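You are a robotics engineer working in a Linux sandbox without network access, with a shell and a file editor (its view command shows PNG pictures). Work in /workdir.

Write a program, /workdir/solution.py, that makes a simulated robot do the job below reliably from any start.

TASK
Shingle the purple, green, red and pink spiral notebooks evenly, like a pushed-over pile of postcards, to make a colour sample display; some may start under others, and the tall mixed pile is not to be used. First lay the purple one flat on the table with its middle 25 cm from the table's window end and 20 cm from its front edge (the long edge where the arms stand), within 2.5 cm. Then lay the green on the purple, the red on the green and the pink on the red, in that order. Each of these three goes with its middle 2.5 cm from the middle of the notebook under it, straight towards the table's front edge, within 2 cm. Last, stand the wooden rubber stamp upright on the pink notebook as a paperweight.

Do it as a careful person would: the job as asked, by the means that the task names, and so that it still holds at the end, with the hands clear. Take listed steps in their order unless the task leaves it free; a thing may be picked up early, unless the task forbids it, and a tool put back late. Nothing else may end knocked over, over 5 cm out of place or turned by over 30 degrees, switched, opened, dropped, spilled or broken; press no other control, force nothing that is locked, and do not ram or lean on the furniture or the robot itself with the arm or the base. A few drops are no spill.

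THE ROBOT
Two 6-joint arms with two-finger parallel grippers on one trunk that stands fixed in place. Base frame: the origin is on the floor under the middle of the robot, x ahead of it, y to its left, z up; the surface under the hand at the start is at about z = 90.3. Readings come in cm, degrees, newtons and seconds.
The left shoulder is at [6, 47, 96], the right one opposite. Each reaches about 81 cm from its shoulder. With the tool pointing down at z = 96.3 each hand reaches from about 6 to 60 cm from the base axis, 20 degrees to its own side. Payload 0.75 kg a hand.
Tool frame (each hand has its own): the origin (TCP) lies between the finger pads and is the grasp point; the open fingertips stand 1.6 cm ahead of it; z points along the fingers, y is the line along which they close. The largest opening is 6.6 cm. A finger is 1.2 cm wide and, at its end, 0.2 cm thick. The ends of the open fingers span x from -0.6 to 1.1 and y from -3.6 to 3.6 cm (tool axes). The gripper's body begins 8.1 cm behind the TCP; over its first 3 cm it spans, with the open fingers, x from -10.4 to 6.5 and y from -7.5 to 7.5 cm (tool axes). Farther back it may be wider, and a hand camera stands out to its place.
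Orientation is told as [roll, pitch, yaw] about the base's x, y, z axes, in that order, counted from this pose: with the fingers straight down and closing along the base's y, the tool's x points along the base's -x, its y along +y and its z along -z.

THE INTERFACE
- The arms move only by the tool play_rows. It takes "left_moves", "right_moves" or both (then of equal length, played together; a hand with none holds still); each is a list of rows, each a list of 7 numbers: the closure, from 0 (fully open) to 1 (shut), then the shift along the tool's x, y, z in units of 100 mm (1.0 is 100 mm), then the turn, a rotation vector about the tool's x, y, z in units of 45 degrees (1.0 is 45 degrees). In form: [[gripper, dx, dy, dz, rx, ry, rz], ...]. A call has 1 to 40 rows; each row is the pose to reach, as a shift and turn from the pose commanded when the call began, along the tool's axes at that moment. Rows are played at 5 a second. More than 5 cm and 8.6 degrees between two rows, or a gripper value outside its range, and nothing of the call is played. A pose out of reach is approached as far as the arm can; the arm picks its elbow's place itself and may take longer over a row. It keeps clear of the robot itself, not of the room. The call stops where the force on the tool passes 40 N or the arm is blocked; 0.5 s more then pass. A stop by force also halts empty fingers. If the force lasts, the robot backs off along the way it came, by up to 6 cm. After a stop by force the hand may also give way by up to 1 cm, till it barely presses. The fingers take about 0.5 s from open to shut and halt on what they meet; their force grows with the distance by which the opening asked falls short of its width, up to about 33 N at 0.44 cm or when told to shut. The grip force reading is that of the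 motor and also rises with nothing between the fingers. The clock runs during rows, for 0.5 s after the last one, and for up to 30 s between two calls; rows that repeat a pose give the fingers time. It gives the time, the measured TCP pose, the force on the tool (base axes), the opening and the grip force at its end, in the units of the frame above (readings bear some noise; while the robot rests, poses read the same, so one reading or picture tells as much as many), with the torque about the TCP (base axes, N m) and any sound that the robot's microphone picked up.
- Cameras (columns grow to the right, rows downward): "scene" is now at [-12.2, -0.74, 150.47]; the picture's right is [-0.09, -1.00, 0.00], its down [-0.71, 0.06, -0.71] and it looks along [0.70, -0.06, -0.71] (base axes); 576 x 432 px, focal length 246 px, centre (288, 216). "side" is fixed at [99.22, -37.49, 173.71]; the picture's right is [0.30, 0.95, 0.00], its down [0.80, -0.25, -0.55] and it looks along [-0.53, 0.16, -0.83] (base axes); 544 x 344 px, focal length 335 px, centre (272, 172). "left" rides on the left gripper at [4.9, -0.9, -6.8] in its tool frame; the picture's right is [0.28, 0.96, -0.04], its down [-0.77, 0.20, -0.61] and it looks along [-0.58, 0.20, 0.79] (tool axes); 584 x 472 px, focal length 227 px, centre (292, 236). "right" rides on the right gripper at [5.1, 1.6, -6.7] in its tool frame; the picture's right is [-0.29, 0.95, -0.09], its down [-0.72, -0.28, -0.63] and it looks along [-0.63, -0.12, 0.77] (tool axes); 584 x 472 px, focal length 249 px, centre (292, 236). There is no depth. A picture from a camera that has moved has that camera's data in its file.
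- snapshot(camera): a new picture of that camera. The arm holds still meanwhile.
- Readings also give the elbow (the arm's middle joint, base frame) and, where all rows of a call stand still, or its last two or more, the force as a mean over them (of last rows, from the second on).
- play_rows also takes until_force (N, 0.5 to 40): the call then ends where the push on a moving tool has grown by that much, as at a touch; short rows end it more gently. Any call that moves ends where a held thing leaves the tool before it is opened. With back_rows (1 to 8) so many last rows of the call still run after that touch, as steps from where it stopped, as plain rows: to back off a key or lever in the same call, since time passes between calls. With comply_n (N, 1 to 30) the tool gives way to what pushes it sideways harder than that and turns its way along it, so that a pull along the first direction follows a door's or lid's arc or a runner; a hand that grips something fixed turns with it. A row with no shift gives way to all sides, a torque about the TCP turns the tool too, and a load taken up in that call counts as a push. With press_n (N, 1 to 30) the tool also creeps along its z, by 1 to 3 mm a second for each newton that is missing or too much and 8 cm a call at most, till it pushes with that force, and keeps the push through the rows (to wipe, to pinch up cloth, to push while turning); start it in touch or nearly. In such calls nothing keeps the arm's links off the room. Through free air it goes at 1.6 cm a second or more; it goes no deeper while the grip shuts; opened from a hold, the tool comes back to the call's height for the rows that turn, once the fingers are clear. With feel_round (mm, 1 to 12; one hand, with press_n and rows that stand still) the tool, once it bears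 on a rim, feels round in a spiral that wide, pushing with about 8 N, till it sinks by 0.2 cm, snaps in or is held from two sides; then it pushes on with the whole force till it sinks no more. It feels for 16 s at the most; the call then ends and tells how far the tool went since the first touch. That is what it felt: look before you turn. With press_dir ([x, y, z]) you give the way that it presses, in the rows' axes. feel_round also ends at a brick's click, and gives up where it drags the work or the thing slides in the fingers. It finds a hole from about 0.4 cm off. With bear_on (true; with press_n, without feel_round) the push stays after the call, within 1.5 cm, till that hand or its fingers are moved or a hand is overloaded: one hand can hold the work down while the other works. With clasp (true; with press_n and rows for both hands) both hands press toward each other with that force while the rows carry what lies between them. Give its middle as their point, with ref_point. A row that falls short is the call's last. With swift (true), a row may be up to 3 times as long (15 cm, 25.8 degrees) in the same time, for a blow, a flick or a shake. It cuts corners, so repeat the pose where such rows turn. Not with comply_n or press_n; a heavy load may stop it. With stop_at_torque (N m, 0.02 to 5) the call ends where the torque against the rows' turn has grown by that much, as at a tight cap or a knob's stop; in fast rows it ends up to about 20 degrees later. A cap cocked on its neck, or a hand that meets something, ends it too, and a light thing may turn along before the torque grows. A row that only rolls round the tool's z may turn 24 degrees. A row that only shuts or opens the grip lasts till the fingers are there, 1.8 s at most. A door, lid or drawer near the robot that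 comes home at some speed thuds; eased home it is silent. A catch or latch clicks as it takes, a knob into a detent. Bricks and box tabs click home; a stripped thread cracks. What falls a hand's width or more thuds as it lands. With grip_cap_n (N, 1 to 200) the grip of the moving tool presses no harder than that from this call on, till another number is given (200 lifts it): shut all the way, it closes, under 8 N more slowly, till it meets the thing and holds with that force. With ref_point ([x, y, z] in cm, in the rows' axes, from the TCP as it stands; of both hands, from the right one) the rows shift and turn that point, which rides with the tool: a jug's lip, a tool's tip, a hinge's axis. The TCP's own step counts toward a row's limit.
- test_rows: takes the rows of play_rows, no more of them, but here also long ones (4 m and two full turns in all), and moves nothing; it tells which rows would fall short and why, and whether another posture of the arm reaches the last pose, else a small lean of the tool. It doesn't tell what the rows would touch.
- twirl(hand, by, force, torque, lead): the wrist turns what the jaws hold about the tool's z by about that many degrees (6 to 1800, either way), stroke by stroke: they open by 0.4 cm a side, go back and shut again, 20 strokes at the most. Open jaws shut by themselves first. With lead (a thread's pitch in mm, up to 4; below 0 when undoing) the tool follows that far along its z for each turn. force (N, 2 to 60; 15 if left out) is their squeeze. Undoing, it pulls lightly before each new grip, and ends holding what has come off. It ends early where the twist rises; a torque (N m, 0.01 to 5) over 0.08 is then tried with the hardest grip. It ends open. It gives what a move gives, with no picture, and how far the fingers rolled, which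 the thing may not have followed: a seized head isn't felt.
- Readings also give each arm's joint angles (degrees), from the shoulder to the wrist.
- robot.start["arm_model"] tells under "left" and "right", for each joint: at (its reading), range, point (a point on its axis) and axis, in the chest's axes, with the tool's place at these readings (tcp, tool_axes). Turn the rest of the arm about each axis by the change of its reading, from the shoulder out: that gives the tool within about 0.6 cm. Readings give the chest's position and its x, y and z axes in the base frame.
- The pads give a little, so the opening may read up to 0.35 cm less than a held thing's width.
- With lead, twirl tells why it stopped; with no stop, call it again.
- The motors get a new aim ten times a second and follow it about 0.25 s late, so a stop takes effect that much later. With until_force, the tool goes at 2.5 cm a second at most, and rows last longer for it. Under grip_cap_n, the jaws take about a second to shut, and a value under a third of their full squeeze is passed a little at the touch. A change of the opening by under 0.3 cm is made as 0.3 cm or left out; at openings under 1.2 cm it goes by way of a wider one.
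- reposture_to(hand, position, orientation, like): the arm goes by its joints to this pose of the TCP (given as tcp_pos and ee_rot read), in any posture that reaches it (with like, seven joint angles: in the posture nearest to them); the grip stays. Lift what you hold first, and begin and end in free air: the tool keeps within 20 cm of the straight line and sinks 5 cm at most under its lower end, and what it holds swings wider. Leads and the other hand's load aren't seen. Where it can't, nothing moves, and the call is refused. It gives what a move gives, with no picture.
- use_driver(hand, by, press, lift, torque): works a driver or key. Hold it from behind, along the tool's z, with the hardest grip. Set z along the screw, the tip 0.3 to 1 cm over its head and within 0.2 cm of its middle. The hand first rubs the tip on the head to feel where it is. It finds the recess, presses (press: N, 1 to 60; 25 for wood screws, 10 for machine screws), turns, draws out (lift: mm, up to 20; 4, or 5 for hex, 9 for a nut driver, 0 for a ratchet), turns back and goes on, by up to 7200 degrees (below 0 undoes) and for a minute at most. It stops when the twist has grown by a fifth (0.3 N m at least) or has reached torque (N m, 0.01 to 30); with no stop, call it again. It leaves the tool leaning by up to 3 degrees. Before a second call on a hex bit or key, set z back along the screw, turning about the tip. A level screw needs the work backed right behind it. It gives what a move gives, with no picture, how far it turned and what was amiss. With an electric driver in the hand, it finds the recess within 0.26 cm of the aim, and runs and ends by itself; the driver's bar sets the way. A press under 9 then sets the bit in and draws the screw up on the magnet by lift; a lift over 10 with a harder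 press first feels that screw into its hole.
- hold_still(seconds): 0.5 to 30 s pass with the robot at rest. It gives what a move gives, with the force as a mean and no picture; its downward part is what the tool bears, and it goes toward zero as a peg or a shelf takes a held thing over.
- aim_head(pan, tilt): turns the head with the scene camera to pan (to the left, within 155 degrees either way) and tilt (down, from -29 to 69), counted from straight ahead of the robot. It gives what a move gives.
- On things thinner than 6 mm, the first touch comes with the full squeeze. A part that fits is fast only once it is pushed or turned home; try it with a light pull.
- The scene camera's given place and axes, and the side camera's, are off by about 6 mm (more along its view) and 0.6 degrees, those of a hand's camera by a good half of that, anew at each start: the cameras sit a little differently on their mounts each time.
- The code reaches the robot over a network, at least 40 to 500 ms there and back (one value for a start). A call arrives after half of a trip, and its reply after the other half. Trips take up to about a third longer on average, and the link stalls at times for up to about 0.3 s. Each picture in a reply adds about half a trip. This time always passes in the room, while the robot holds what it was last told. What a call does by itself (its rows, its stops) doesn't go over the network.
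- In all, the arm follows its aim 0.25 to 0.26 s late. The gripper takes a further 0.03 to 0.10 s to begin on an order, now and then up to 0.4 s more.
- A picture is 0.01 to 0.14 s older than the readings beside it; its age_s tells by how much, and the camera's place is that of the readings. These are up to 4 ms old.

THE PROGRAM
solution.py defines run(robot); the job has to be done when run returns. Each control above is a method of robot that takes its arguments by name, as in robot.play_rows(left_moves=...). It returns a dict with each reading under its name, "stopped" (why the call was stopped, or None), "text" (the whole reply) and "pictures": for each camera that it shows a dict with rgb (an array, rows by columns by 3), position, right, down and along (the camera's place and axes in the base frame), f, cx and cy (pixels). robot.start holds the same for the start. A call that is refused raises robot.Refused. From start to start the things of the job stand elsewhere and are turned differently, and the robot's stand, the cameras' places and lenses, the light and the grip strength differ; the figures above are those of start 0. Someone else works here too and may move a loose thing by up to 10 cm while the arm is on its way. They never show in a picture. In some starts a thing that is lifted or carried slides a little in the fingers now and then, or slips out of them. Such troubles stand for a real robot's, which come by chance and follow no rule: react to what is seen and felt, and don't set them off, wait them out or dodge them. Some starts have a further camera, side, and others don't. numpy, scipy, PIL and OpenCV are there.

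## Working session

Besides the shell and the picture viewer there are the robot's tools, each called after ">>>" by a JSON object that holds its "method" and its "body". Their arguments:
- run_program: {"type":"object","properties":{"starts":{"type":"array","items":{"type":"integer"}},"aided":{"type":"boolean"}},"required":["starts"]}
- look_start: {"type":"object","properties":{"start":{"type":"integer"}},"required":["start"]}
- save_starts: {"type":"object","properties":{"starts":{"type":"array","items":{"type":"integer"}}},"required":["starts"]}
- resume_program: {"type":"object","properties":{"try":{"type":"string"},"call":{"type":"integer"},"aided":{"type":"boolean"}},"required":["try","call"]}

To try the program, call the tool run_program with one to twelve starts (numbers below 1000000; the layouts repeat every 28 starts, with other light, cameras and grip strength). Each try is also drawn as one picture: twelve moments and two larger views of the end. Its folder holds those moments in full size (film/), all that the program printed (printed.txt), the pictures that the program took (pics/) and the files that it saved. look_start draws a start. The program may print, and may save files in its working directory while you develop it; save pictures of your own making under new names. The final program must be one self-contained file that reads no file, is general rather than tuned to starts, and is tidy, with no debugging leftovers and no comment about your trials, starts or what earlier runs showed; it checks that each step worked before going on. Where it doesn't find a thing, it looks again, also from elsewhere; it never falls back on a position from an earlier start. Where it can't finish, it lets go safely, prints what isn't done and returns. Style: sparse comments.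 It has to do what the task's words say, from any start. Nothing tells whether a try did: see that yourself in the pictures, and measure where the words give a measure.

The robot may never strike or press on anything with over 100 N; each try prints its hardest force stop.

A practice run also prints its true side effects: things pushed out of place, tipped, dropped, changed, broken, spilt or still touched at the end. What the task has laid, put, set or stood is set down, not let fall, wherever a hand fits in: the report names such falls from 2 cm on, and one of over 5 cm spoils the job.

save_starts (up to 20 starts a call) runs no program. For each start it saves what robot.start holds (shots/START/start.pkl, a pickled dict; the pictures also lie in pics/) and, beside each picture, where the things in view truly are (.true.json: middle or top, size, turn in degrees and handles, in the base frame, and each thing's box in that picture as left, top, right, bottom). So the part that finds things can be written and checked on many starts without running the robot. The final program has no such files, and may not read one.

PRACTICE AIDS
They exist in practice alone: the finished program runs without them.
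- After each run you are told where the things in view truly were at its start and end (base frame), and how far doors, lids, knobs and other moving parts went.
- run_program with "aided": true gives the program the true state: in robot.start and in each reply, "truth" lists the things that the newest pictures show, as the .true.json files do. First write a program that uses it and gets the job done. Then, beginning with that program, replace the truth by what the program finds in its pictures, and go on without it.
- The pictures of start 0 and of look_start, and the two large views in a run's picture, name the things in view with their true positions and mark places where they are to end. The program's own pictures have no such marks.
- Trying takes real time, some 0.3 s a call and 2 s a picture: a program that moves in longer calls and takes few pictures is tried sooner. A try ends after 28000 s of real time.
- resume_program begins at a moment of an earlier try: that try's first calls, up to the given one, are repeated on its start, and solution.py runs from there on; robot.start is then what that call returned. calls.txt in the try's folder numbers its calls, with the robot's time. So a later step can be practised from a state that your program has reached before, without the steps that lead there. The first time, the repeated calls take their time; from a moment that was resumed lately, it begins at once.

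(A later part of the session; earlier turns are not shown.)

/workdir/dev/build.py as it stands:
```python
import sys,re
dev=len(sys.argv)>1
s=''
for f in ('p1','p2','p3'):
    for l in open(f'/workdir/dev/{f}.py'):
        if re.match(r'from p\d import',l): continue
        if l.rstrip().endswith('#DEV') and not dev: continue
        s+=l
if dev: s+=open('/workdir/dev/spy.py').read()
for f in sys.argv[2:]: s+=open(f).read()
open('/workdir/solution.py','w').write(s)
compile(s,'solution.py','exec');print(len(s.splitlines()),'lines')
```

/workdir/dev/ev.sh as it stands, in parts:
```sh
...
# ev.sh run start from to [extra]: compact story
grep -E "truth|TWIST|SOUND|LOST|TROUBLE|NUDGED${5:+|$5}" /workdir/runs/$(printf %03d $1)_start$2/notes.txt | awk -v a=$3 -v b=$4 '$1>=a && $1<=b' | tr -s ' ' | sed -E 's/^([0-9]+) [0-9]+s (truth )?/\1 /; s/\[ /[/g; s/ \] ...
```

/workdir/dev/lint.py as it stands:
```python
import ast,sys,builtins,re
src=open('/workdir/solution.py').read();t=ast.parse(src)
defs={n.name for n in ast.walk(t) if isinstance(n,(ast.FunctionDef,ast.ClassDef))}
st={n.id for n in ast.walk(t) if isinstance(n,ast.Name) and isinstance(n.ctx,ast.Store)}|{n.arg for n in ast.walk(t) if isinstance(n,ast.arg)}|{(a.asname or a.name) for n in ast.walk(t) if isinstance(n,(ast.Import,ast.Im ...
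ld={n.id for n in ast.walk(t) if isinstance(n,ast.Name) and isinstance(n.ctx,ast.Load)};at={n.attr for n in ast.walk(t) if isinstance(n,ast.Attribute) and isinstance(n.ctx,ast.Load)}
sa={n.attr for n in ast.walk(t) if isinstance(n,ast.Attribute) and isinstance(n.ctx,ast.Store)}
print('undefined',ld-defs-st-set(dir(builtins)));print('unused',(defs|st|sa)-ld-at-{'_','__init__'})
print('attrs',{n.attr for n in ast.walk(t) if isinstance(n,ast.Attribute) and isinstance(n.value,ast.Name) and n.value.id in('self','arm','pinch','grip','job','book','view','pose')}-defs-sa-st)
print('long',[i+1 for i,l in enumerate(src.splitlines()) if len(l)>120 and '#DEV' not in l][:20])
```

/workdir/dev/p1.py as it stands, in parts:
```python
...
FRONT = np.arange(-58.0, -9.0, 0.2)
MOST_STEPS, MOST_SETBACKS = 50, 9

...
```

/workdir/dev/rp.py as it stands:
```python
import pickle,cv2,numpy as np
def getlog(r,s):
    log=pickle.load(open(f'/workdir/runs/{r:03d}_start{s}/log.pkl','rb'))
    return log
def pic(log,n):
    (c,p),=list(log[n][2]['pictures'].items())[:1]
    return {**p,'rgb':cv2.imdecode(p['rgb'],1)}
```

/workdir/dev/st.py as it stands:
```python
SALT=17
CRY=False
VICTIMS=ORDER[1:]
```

```bash
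cd /workdir/dev; python3 fin.py 37; for s in 505 506 508; do echo == $s; grep -E -A1 "vandal" ../runs/037_start$s/notes.txt | grep truth | cut -c1-70 | tr -s ' ' | paste -sd'|'; grep -cE "PART" ../runs/037_start$s/notes.txt; grep -E "SOUND|TROUBLE" ../runs/037_start$s/notes.txt; awk '/ locate /{print $1}' ../runs/037_start$s/notes.txt | uniq | wc -l; tail -1 ../runs/037_start$s/notes.txt; done;  awk '/ locate /{print $1}' ../runs/036_start519/notes.txt | uniq | wc -l
```

```text
37 505 (0.1 -0.8 y2 t0) (0.5 -0.9 y5 t0) (0.2 -0.2 y3 t0) (-0.2 0.3 y2 t0) stamp [ 1.8 -0.8  4.3] 0
37 506 (0.1 0.3 y1 t0) (0.6 0.2 y-4 t0) (0.4 0.2 y-1 t0) (0.2 0.3 y0 t0) stamp [ 1.1 -0.7  4.3] 0
37 508 (-0.8 0.1 y-2 t0) (0.6 0.5 y1 t0) (-0.1 -0.4 y2 t0) (0.2 0.3 y3 t0) stamp [ 2.2 -0.6  4.4] 0
[0.13, -0.0, 1.23] [0.37, 0.45, 2.4]
== 505
100 151s truth s[ 11.8 -26.6 0.9] y-29 t5|291 439s truth s[ 9.5 -23.4 1.5] y36 t9|528 777s truth s[ 9.5 -18.1 1.7] y59 t11
10
37
644 948s cpu 77.55
== 506
116 185s truth s[ 15.9 -28.6 1.1] y59 t6|282 437s truth s[ 18.1 -24.5 1.2] y-4 t0 s[ 20.3 -30.6 1.6] y29|408 627s truth s[ 10. -25. 2.8] y28 t0
8
279 431s SOUND ['heard: thud']
462 692s SOUND ['heard: thud']
34
596 899s cpu 71.57
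== 508
125 207s truth s[ 12.1 -27.7 1. ] y80 t8|305 502s truth s[ 15.7 -29.5 1.7] y36 t12|459 745s truth s[ 15.8 -21.5 2.7] y-19 t0
6
33
586 944s cpu 70.42
15
```

```bash
cd /workdir/dev; sed -i 's/MOST_STEPS, MOST_SETBACKS = 50, 9/MOST_STEPS, MOST_SETBACKS = 70, 9/' p1.py; printf 'SALT=17\nCRY=True\nVICTIMS=()\n' > st.py; python3 build.py dev st.py e6.py
```

```text
1435 lines
```

>>> {"method": "run_program", "body": {"starts": [509,510], "aided": true}}

```text
start 509: the program ran to its end; ended at 590 s after 336 calls; force stops 0; side effects: none; picture: runs/038_start509/film.png
truly, at the start (base frame, cm): spiral notebook middle [38.6, -22.4, 91.6], turned -87.0 degrees; packing table window end top [53.9, -8.4, 90.5], turned -87.0 degrees; spiral notebook middle [40.1, -22.3, 90.8], turned -87.0 degrees; spiral notebook middle [37.1, 4.6, 91.6], turned -87.0 degrees; spiral notebook middle [38.6, 5.0, 90.8], turned -87.0 degrees; rubber stamp middle [59.1, -26.4, 94.4], turned 80.0 degrees; notebook cover middle [37.1, 4.7, 92.0], turned to -0.0 degrees (shut 0.0, open 185.0); notebook cover middle [38.6, 4.8, 91.2], turned to -0.0 degrees (shut 0.0, open 185.0); notebook cover middle [38.6, -22.2, 92.0], turned to -0.0 degrees (shut 0.0, open 185.0); notebook cover middle [40.1, -22.1, 91.2], turned to -0.0 degrees (shut 0.0, open 185.0); tape end middle [39.8, -55.6, 101.1], its own corners [[35.3, -54.7, 99.4], [35.5, -57.1, 99.4], [44.1, -56.6, 103.0], [44.0, -54.2, 103.0]], 100% lying open; tape reel middle [45.1, -55.4, 97.9], turned to 0.1 degrees (shut 0.0, open 360.0); tape dispenser middle [43.1, -55.5, 95.1], turned -87.0 degrees; nipper handle middle [58.8, -42.0, 91.0], turned to -0.0 degrees (shut 0.0, open 16.0); wire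 nippers middle [61.7, -39.0, 91.0], turned -116.0 degrees; ink pad middle [70.1, -4.2, 91.3], turned -38.0 degrees
truly, at the end (base frame, cm): spiral notebook middle [46.1, -8.9, 90.8], turned -84.0 degrees; packing table window end top [53.9, -8.4, 90.5], turned -87.0 degrees; spiral notebook middle [44.4, -9.3, 91.6], turned -84.0 degrees; spiral notebook middle [41.6, -9.3, 92.4], turned -84.0 degrees; spiral notebook middle [39.0, -9.2, 93.2], turned -84.0 degrees; rubber stamp middle [40.8, -9.8, 97.6], turned 108.0 degrees; tape reel middle [45.1, -55.4, 97.9], turned to 0.1 degrees (shut 0.0, open 360.0); tape dispenser middle [43.1, -55.5, 95.1], turned -87.0 degrees; nipper handle middle [58.8, -42.0, 91.0], turned to -0.0 degrees (shut 0.0, open 16.0); notebook cover middle [39.0, -9.4, 93.6], turned to -0.0 degrees (shut 0.0, open 185.0); wire nippers middle [61.7, -39.0, 91.0], turned -116.0 degrees; notebook cover middle [41.6, -9.1, 92.8], turned to -0.0 degrees (shut 0.0, open 185.0); notebook cover middle [44.4, -9.1, 92.0], turned to -0.0 degrees (shut 0.0, open 185.0); notebook cover middle [46.1, -8.8, 91.2], turned to -0.0 degrees (shut 0.0, open 185.0)
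truly, parts that move: notebook cover turns from 0 (shut) to 185 (open) degrees: -0 at the start, -0 to -0 on the way, -0 at the end; notebook cover turns from 0 (shut) to 185 (open) degrees: -0 at the start, -0 to -0 on the way, -0 at the end; notebook cover turns from 0 (shut) to 185 (open) degrees: -0 at the start, -0 to -0 on the way, -0 at the end; notebook cover turns from 0 (shut) to 185 (open) degrees: -0 at the start, -0 to -0 on the way, -0 at the end; tape reel turns from 0 (shut) to 360 (open) degrees: 0.1 at the start, 0.1 to 0.1 on the way, 0.1 at the end; nipper handle turns from 0 (shut) to 16 (open) degrees: -0 at the start, -0 to -0 on the way, -0 at the end; notebook cover turns from 0 (shut) to 185 (open) degrees: -0 at the start, -0 to -0 on the way, -0 at the end; notebook cover turns from 0 (shut) to 185 (open) degrees: -0 at the start, -0 to -0 on the way, -0 at the end
Setback: practice
Setback: practice
Setback: practice
Setback: practice
Done.

start 510: the program ran to its end; ended at 544 s after 374 calls; force stops 0; side effects: none; picture: runs/038_start510/film.png
truly, at the start (base frame, cm): spiral notebook middle [36.8, -25.8, 90.6], turned -92.0 degrees; packing table window end top [53.3, -13.2, 89.5], turned -92.0 degrees; spiral notebook middle [38.3, -25.8, 89.8], turned -92.0 degrees; spiral notebook middle [37.8, 1.2, 90.6], turned -92.0 degrees; spiral notebook middle [39.3, 1.5, 89.8], turned -92.0 degrees; rubber stamp middle [64.4, -22.6, 93.4], turned 103.0 degrees; notebook cover middle [37.8, 1.4, 91.0], turned to -0.0 degrees (shut 0.0, open 185.0); notebook cover middle [39.3, 1.3, 90.2], turned to -0.0 degrees (shut 0.0, open 185.0); notebook cover middle [36.8, -25.6, 91.0], turned to -0.0 degrees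 (shut 0.0, open 185.0); notebook cover middle [38.3, -25.6, 90.2], turned to -0.0 degrees (shut 0.0, open 185.0); tape end middle [34.9, -59.0, 100.1], its own corners [[30.5, -57.6, 98.4], [30.4, -60.0, 98.4], [39.1, -60.3, 102.0], [39.2, -57.9, 102.0]], 100% lying open; tape reel middle [40.2, -59.2, 96.9], turned to 0.1 degrees (shut 0.0, open 360.0); tape dispenser middle [38.2, -59.1, 94.1], turned -92.0 degrees; wire nippers middle [59.0, -46.2, 90.0], turned -87.0 degrees; nipper handle middle [57.8, -50.2, 90.0], turned to -0.0 degrees (shut 0.0, open 16.0); notebook cover middle [61.1, -62.9, 94.2], turned to -0.0 degrees (shut 0.0, open 185.0)
truly, at the end (base frame, cm): spiral notebook middle [45.0, -13.2, 89.8], turned -89.0 degrees; packing table window end top [53.3, -13.2, 89.5], turned -92.0 degrees; spiral notebook middle [42.4, -13.4, 90.6], turned -90.0 degrees; spiral notebook middle [40.1, -13.5, 91.4], turned -90.0 degrees; spiral notebook middle [37.8, -13.2, 92.2], turned -92.0 degrees; rubber stamp middle [39.2, -13.2, 96.6], turned 127.0 degrees; tape end middle [34.9, -59.0, 100.1], its own corners [[30.5, -57.6, 98.4], [30.4, -60.0, 98.4], [39.1, -60.3, 102.0], [39.2, -57.9, 102.0]], 100% lying open; tape reel middle [40.2, -59.2, 96.9], turned to 0.1 degrees (shut 0.0, open 360.0); tape dispenser middle [38.2, -59.1, 94.1], turned -92.0 degrees; notebook cover middle [37.7, -13.3, 92.6], turned to -0.0 degrees (shut 0.0, open 185.0); wire nippers middle [59.0, -46.2, 90.0], turned -87.0 degrees; nipper handle middle [57.8, -50.2, 90.0], turned to -0.0 degrees (shut 0.0, open 16.0); notebook cover middle [40.1, -13.4, 91.8], turned to -0.0 degrees (shut 0.0, open 185.0); notebook cover middle [42.4, -13.3, 91.0], turned to -0.0 degrees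 (shut 0.0, open 185.0); notebook cover middle [45.0, -13.1, 90.2], turned to -0.0 degrees (shut 0.0, open 185.0); notebook cover middle [61.1, -62.9, 94.2], turned to -0.0 degrees (shut 0.0, open 185.0)
truly, parts that move: notebook cover turns from 0 (shut) to 185 (open) degrees: -0 at the start, -0 to -0 on the way, -0 at the end; notebook cover turns from 0 (shut) to 185 (open) degrees: -0 at the start, -0 to -0 on the way, -0 at the end; notebook cover turns from 0 (shut) to 185 (open) degrees: -0 at the start, -0 to -0 on the way, -0 at the end; notebook cover turns from 0 (shut) to 185 (open) degrees: -0 at the start, -0 to -0 on the way, -0 at the end; tape reel turns from 0 (shut) to 360 (open) degrees: 0.1 at the start, 0.1 to 0.1 on the way, 0.1 at the end; nipper handle turns from 0 (shut) to 16 (open) degrees: -0 at the start, -0 to -0 on the way, -0 at the end; notebook cover turns from 0 (shut) to 185 (open) degrees: -0 at the start, -0 to -0 on the way, -0 at the end; notebook cover turns from 0 (shut) to 185 (open) degrees: -0 at the start, -0 to -0 on the way, -0 at the end
Setback: practice
Setback: practice
Setback: practice
Setback: practice
Done.
```

```bash
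cd /workdir/runs; ls | wc -l; cat */printed.txt | grep -i setback | sed -E 's/(purple|green|red|pink)/X/; s/(left|right)/S/g; s/row [0-9]+/row N/' | cut -c1-150 | sort | uniq -c | sort -rn | head -20; grep -il "slip\|leaves\|left the" */printed.txt */notes.txt | head; grep -h "TWIST" */notes.txt | grep -v vandal | wc -l; grep -H "resid" */notes.txt | tr -d '[]' | awk '{ if ($5>0.6||$5<-0.6||$6>0.8||$6<-0.8) print }' | cut -c1-100 | head -20
```

```text
103
     57 Setback: the X notebook is not where it was
     24 Setback: the X notebook is not under the fingers
     21 Setback: the X notebook is not to be seen
     17 Setback: the S arm falls short
     17 Setback: dropped in practice
     13 Setback: the S arm stopped: out of reach
     11 Setback: the stamp is not where it was
     10 Setback: practice
      4 Setback: the S arm stopped: stopped in row N (S hand): the force on the tool passed its limit at 40 N (the readings are from after the stop); the comm
      3 Setback: the X notebook has moved
      3 Setback: the S arm stopped: stopped in row N (S hand): the held thing S the tool; the commanded pose is now the measuX one
      2 Setback: the pinch missed the X notebook
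014_start23/printed.txt
015_start27/printed.txt
020_start74/printed.txt
014_start23/notes.txt
015_start27/notes.txt
020_start74/notes.txt
59
012_start12/notes.txt:177 283s resid right  0.75 -0.02  0.   -0.41
012_start14/notes.txt:165 279s resid right  0.69 -0.29  0.   -1.7
013_start15/notes.txt:156 238s resid right  0.76 -0.22  0.   -0.25
013_start20/notes.txt:45 66s resid right 0.64 0.54 0.   0.19
013_start20/notes.txt:76 113s resid right 0.68 0.63 0.   0.06
014_start17/notes.txt:40 57s resid right 0.62 0.05 0.   -0.9
014_start22/notes.txt:84 118s resid right 0.64 0.38 0.   -0.33
015_start20/notes.txt:178 266s resid left 1.4  0.06 0.   1.72
015_start27/notes.txt:52 68s resid right 0.76 0.34 0.   -0.64
015_start27/notes.txt:195 266s resid right  0.74 -0.05  0.   3.32
016_start0/notes.txt:317 445s resid right  0.83 -0.05  0.   -0.16
016_start2/notes.txt:95 164s resid right 0.61 0.04 0.   0.64
016_start2/notes.txt:247 399s resid right  0.67 -0.15  0.   -1.87
016_start2/notes.txt:303 505s resid right  0.68 -0.23  0.   -1.57
017_start48/notes.txt:102 147s resid right 0.7  0.06 0.   -0.33
017_start48/notes.txt:215 292s resid left 0.71 0.18 0.   1.04
017_start53/notes.txt:59 88s resid right  0.69 -0.25  0.   -0.98
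017_start53/notes.txt:221 317s resid left  0.64 -0.15  0.   -0.36
021_start88/notes.txt:359 543s resid right  1.28 -0.55  0.   -0.89
022_start37/notes.txt:86 139s resid right  0.77 -0.44  0.   -4.58
```

```bash
cd /workdir/runs; for d in 014_start23 015_start27 020_start74; do echo == $d; grep -B3 -A5 "STOPPED" $d/notes.txt | grep -vE "locate|bias|align" | cut -c1-130 | head -9; done; ls -d 0*/ | sed 's/.*start//; s#/##' | sort -un | wc -l
```

```text
== 014_start23
216 371s unmoved green [ 17.96 -25.35   1.6 ] 0.32 [0.2 1.  1.  1.  1.  1.  1.  1. ] err [-0.44 -0.02  0.4 ] -1.25
216 371s held red [  3.57 -25.01   4.66] 1.0 [1.   0.75 1.   1.   1.   1.   1.   1.  ] err [0.07 0.01 0.16] 1.42
216 371s resid right [0.12 0.04 0.  ] 1.41
217 374s STOPPED stopped in row 8 (right hand): the held thing left the tool; the commanded pose is now the measured one
217 374s TROUBLE the right arm stopped: stopped in row 8 (right hand): the held thing left the tool; the commanded pose is now the
220 380s    truth s[ 15.4 -25.1   1.4] y3 t5
220 380s miss red [ 0.8  -0.22  0.  ] 1.47
== 015_start27
128 175s under right tip [ -1.61 -11.83   1.99] F [-0.8 18.  -7.6] open 4.97
129 176s shut right tip [ -1.97 -11.92   3.7 ] F [ 0.2 10.4 -7.9] open 0.69
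131 180s STOPPED stopped in row 9 (right hand): the held thing left the tool; the commanded pose is now the measured one
131 180s TROUBLE the right arm stopped: stopped in row 9 (right hand): the held thing left the tool; the commanded pose is now the
134 186s    truth s[  4.5 -23.8   0.3] y11 t0
134 186s strip purple 1.44 0.92
== 020_start74
146 192s under right tip [ -1.36 -39.29   1.  ] F [  1.3   3.2 -10.5] open 5.05
147 194s shut right tip [ -1.63 -39.31   3.08] F [ 0.4  0.2 -3.5] open 0.7
149 198s STOPPED stopped in row 10 (right hand): the held thing left the tool; the commanded pose is now the measured one
149 198s TROUBLE the right arm stopped: stopped in row 10 (right hand): the held thing left the tool; the commanded pose is now th
152 203s    truth s[  5.4 -27.1   0.4] y-1 t0
152 203s miss purple [-0.13  0.43  0.  ] 2.45
64
```

```bash
cd /workdir/dev; python3 build.py; python3 lint.py; grep -nE "note\(|state\(|seen\(|Spy|DEV|truth|open\(" ../solution.py; sed -n '/^def check_unmoved/,/^class Job/p; /    def fetch/,/    def adjust/p' ../solution.py
```

```text
1256 lines
undefined set()
unused {'run'}
attrs set()
long []
def check_unmoved(view, book):
    if not lies_there(view, book):
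        found = find_book(view, book.colour, book.top[2])
        if found and norm(found.top - book.top) > 1.2:
            raise Lost(f"the {book.colour} notebook has moved")


def lane_to(goal):
    return [goal, goal.shifted((BRINK - goal.top[0]) * X)]


def trail(book, stops):
    return [replace(book, top=top) for top in np.linspace([book.top, *stops[:-1]], stops, 12).reshape(-1, 3)]


def clearance(book, tops, obstacles):
    """The least gap to the obstacles, up to 2 cm, with the notebook at each of these points."""
    gaps = [replace(book, top=tops).gap_to(other) for other in obstacles]
    return np.min([*gaps, np.full(tops.shape[:-1], 2.0)], axis=0)


def free_places(book, obstacles, stretch=FRONT):
    """The points along this stretch of the front edge where the notebook has room."""
    tops = np.array([[book.brink, y, book.top[2]] for y in stretch])
    gaps = clearance(book, tops, obstacles)
    return tops[gaps >= min(1.5, gaps.max())]


def route(book, obstacles, places):
    """The stops on the best way to one of these places: straight there, or round one corner."""
    def cost(start, end):
        squeeze = np.maximum(1.5 - clearance(book, np.linspace(start, end, 16), obstacles), 0)
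        return np.linalg.norm(end - start, axis=-1) * np.mean(1 + 20 * squeeze ** 2, axis=0)

    corners, ends = grid((book.brink, 37.0, -56.0, -6.0), book.top[2], 1.5).reshape(-1, 1, 3), places[::5]
    direct, roundabout = cost(book.top, places), cost(book.top, corners) + cost(corners, ends)
    if direct.min() < 1.1 * roundabout.min() + 3:
        return [peak(places, -direct)]
    return [peak(corners, -roundabout.min(axis=1)), peak(ends, -roundabout.min(axis=0))]


def way_off(book, obstacles):
    """The shortest move along or across the notebook that gets it clear and keeps it on the table."""
    moves = np.r_[-18:-1:0.5, 1:18:0.5][:, None, None] * book.axes.T[:2]
    ends = book.top + moves
    safe = (ends[..., 0] > min(book.top[0] - 0.5, 3)) & (ends[..., 1] < max(book.top[1] + 0.5, -7))
    bother = np.linalg.norm(moves, axis=2) + 0.3 * moves[..., 0] + np.maximum(7 - ends[..., 0], 0)
    score = 5 * clearance(book, ends, obstacles) - bother
    return peak(moves[safe], score[safe])


class Job:
    def fetch(self, view, book, goal, others):
        """Take the notebook one step nearer to being laid at the goal."""
        foot = self.locate_stamp(view)
        if self.stamp_home is None:
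            self.stamp_home = foot
        elif foot is not None and norm(foot - self.stamp_home) > 4:
            if min(place.beyond_rim(foot) for place in (book, goal, *self.laid)) < 2:
                return self.move_stamp(foot, self.stamp_home, book)
        fixed = self.laid if foot is None else [*self.laid, Book("wood", foot, 0.0, False)]
        gap = clearance(book, book.top, others + self.laid)
        stretch = self.within_reach(book, goal)
        at_edge = gap > 0 and book.top[0] < book.brink + 0.9 and abs(stretch - book.top[1]).min() < 1.5
        stops = route(book, fixed, free_places(book, fixed, stretch))
        reserved = lane_to(goal) + (trail(book, stops) if gap > TOUCHING and not at_edge else [])
        for other in others:
            if other.colour not in self.beneath.values() and min(map(other.gap_to, reserved)) < TOUCHING:
                obstacles = [thing for thing in (book, *others, *fixed) if thing is not other]
                stops = route(other, obstacles, free_places(other, obstacles + reserved))
                return self.bring(view, other, stops[0], obstacles)
        if not at_edge:
            return self.bring(view, book, stops[0], others + fixed)
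        if book.askew:
            return self.straighten(book)
        self.carry(book, goal)

    def bring(self, view, book, stop, obstacles):
        """Slide the notebook towards this point, once it is clear of the others."""
        others = [thing for thing in obstacles if thing.colour in ORDER]
        supports = [other for other in others if book.gap_to(other) < TOUCHING]
        if supports:
            return self.part(view, book, max(supports, key=lambda other: other.top[2]), obstacles)
        arm, spot, way = self.arm_for(book.top, FIRST_PLACE), book.top + 2 * X, stop - book.top
        if arm.steepest(65, spot) < 50:
            # At full stretch the hand's camera would touch down before the fingers.
            spot, way = book.spot_near(arm.shoulder, 2.5), way * min(1.0, 10 / norm(way))
        if book.top[2] > 1.5 * THICK:
            # Go in short strokes while it is not sure that the lower notebook comes along.
            patch, width = bare_patch(view, self.beneath[book.colour], book, others)
            if width > 2.0:
                spot = patch
            else:
                way /= int(norm(way) / (4.2 - max(width, 1.0))) + 1
        self.slide(arm, book, spot, way)

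    def slide(self, arm, book, spot, way, flat=True):
        """Press on this spot and draw the notebook along."""
        tilt = arm.steepest(65, spot, spot + way)
        self.approach(arm, book, arm.overlooking(book.top, tilt), flat)
        touch = arm.pointing(spot + 0.5 * Z, tilt)
        arm.touch_down(touch, pause=8 if flat else 25)
        view = self.look()
        found = track_book(view, book)
        if flat and found is None and not lies_there(view, book):
            raise Lost(f"the {book.colour} notebook is not under the fingers")
        arm.drag(touch.shifted(book.top + way - (found or book).top))

    def part(self, view, book, support, obstacles):
        """Get a notebook off one that it may lean on: push its high end and draw its low end by turns."""
        arm = self.carrier or self.arm_for(book.top, FIRST_PLACE)
        book = refit(view, book, THICK + support.top[2] / 2)
        way = way_off(book, obstacles)
        self.pushed, self.missed = not self.pushed, None
        if self.pushed:
            direction = way / norm(way)
            spot = book.spot_near(support.top - 20 * direction, 1.5) - 2.5 * direction
            spot[2] = support.top[2] + 0.5
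            self.push(arm, book, spot, direction, norm(way) + 1, flat=False)
        else:
            spot = view.camera.behind(book.spot_near(2 * book.top - support.top, 2.5), 2 * THICK)
            spot[0] = max(spot[0], 2.0)
            self.slide(arm, book, spot, way, flat=False)

    def straighten(self, book):
        """Pinch a notebook that lies askew by its near corner and swing it round its middle."""
        depth, yaw = 1.4, np.clip(book.skew / 2, -22, 22)
        ahead = turn(yaw * Z) @ X
        # The pinch is led by where a notebook would lie that is square to the fingers.
        offset = book.spot_near(book.top - 9 * ahead, depth) + (LENGTH / 2 - depth) * ahead - book.top
        before = replace(book, top=book.top + offset, heading=yaw)
        after = replace(book, top=[BRINK + 0.3, *book.top[1:]] + turn(-2 * yaw * Z) @ offset, heading=-yaw)
        arm = self.arm_behind(before, after)
        pinch = Pinch(arm, depth)
        self.approach(arm, book, pinch.vantage(book, yaw))
        height = max(len(self.laid), 2) * THICK + 1.0
        with self.lifted(pinch, before, height):
            arm.move(pinch.clearing(after, height, 12), pace=1.0)
        pinch.put_back(after)

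    @contextmanager
    def lifted(self, pinch, book, height):
        """Hold the notebook up, and put it back if anything goes wrong."""
        self.missed = book.colour
        pinch.take(book)
        self.missed, self.nudges = None, 0
        raised = pinch.clearing(book.shifted(X), height, 10)
        try:
            pinch.arm.settle(raised, within=0.6, pace=1.5)
            yield
        except Trouble:
            if pinch.arm.holding:
                pinch.arm.move(raised, pace=1.5)
                pinch.put_back(book)
            raise

    def carry(self, book, goal):
        arm = self.carrier = self.arm_behind(book, goal)
        pinch = Pinch(arm, 1.25 if book.top[2] > 1.5 * THICK else 1.8)
        lower = self.laid[-1] if goal.top[2] > 1.5 * THICK else None
        height = max(goal.top[2], book.top[2], 2 * THICK) + 1.0
        in_front = pinch.clearing(lane_to(goal)[1].shifted(X), height, 10)
        self.approach(arm, book, pinch.vantage(book, book.skew))
        with self.lifted(pinch, book, height):
            arm.move(in_front, pace=1.5)
            view = self.look()
            self.beneath.pop(book.colour, None)
            pinch.measure(view, book)
            if lower:
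                check_unmoved(view, lower)
                pinch.hover(goal.shifted(-3 * X))
                if not end_shows(self.look(), lower):
                    arm.move(in_front, pace=1.5)
                    check_unmoved(self.look(), lower)
                self.beneath[book.colour] = lower.colour
            pinch.let_down(goal.shifted(-0.1 * X))

    def adjust(self, book, goal, juts_out):
```

```bash
cd /workdir/dev; cp ../solution.py final_39.py; for i in 1 2 3; do cp p$i.py p${i}_f.py; done; ls ../runs | grep -E "start(52[6-9]|53[0-9])"
```

```text
(no output)
```

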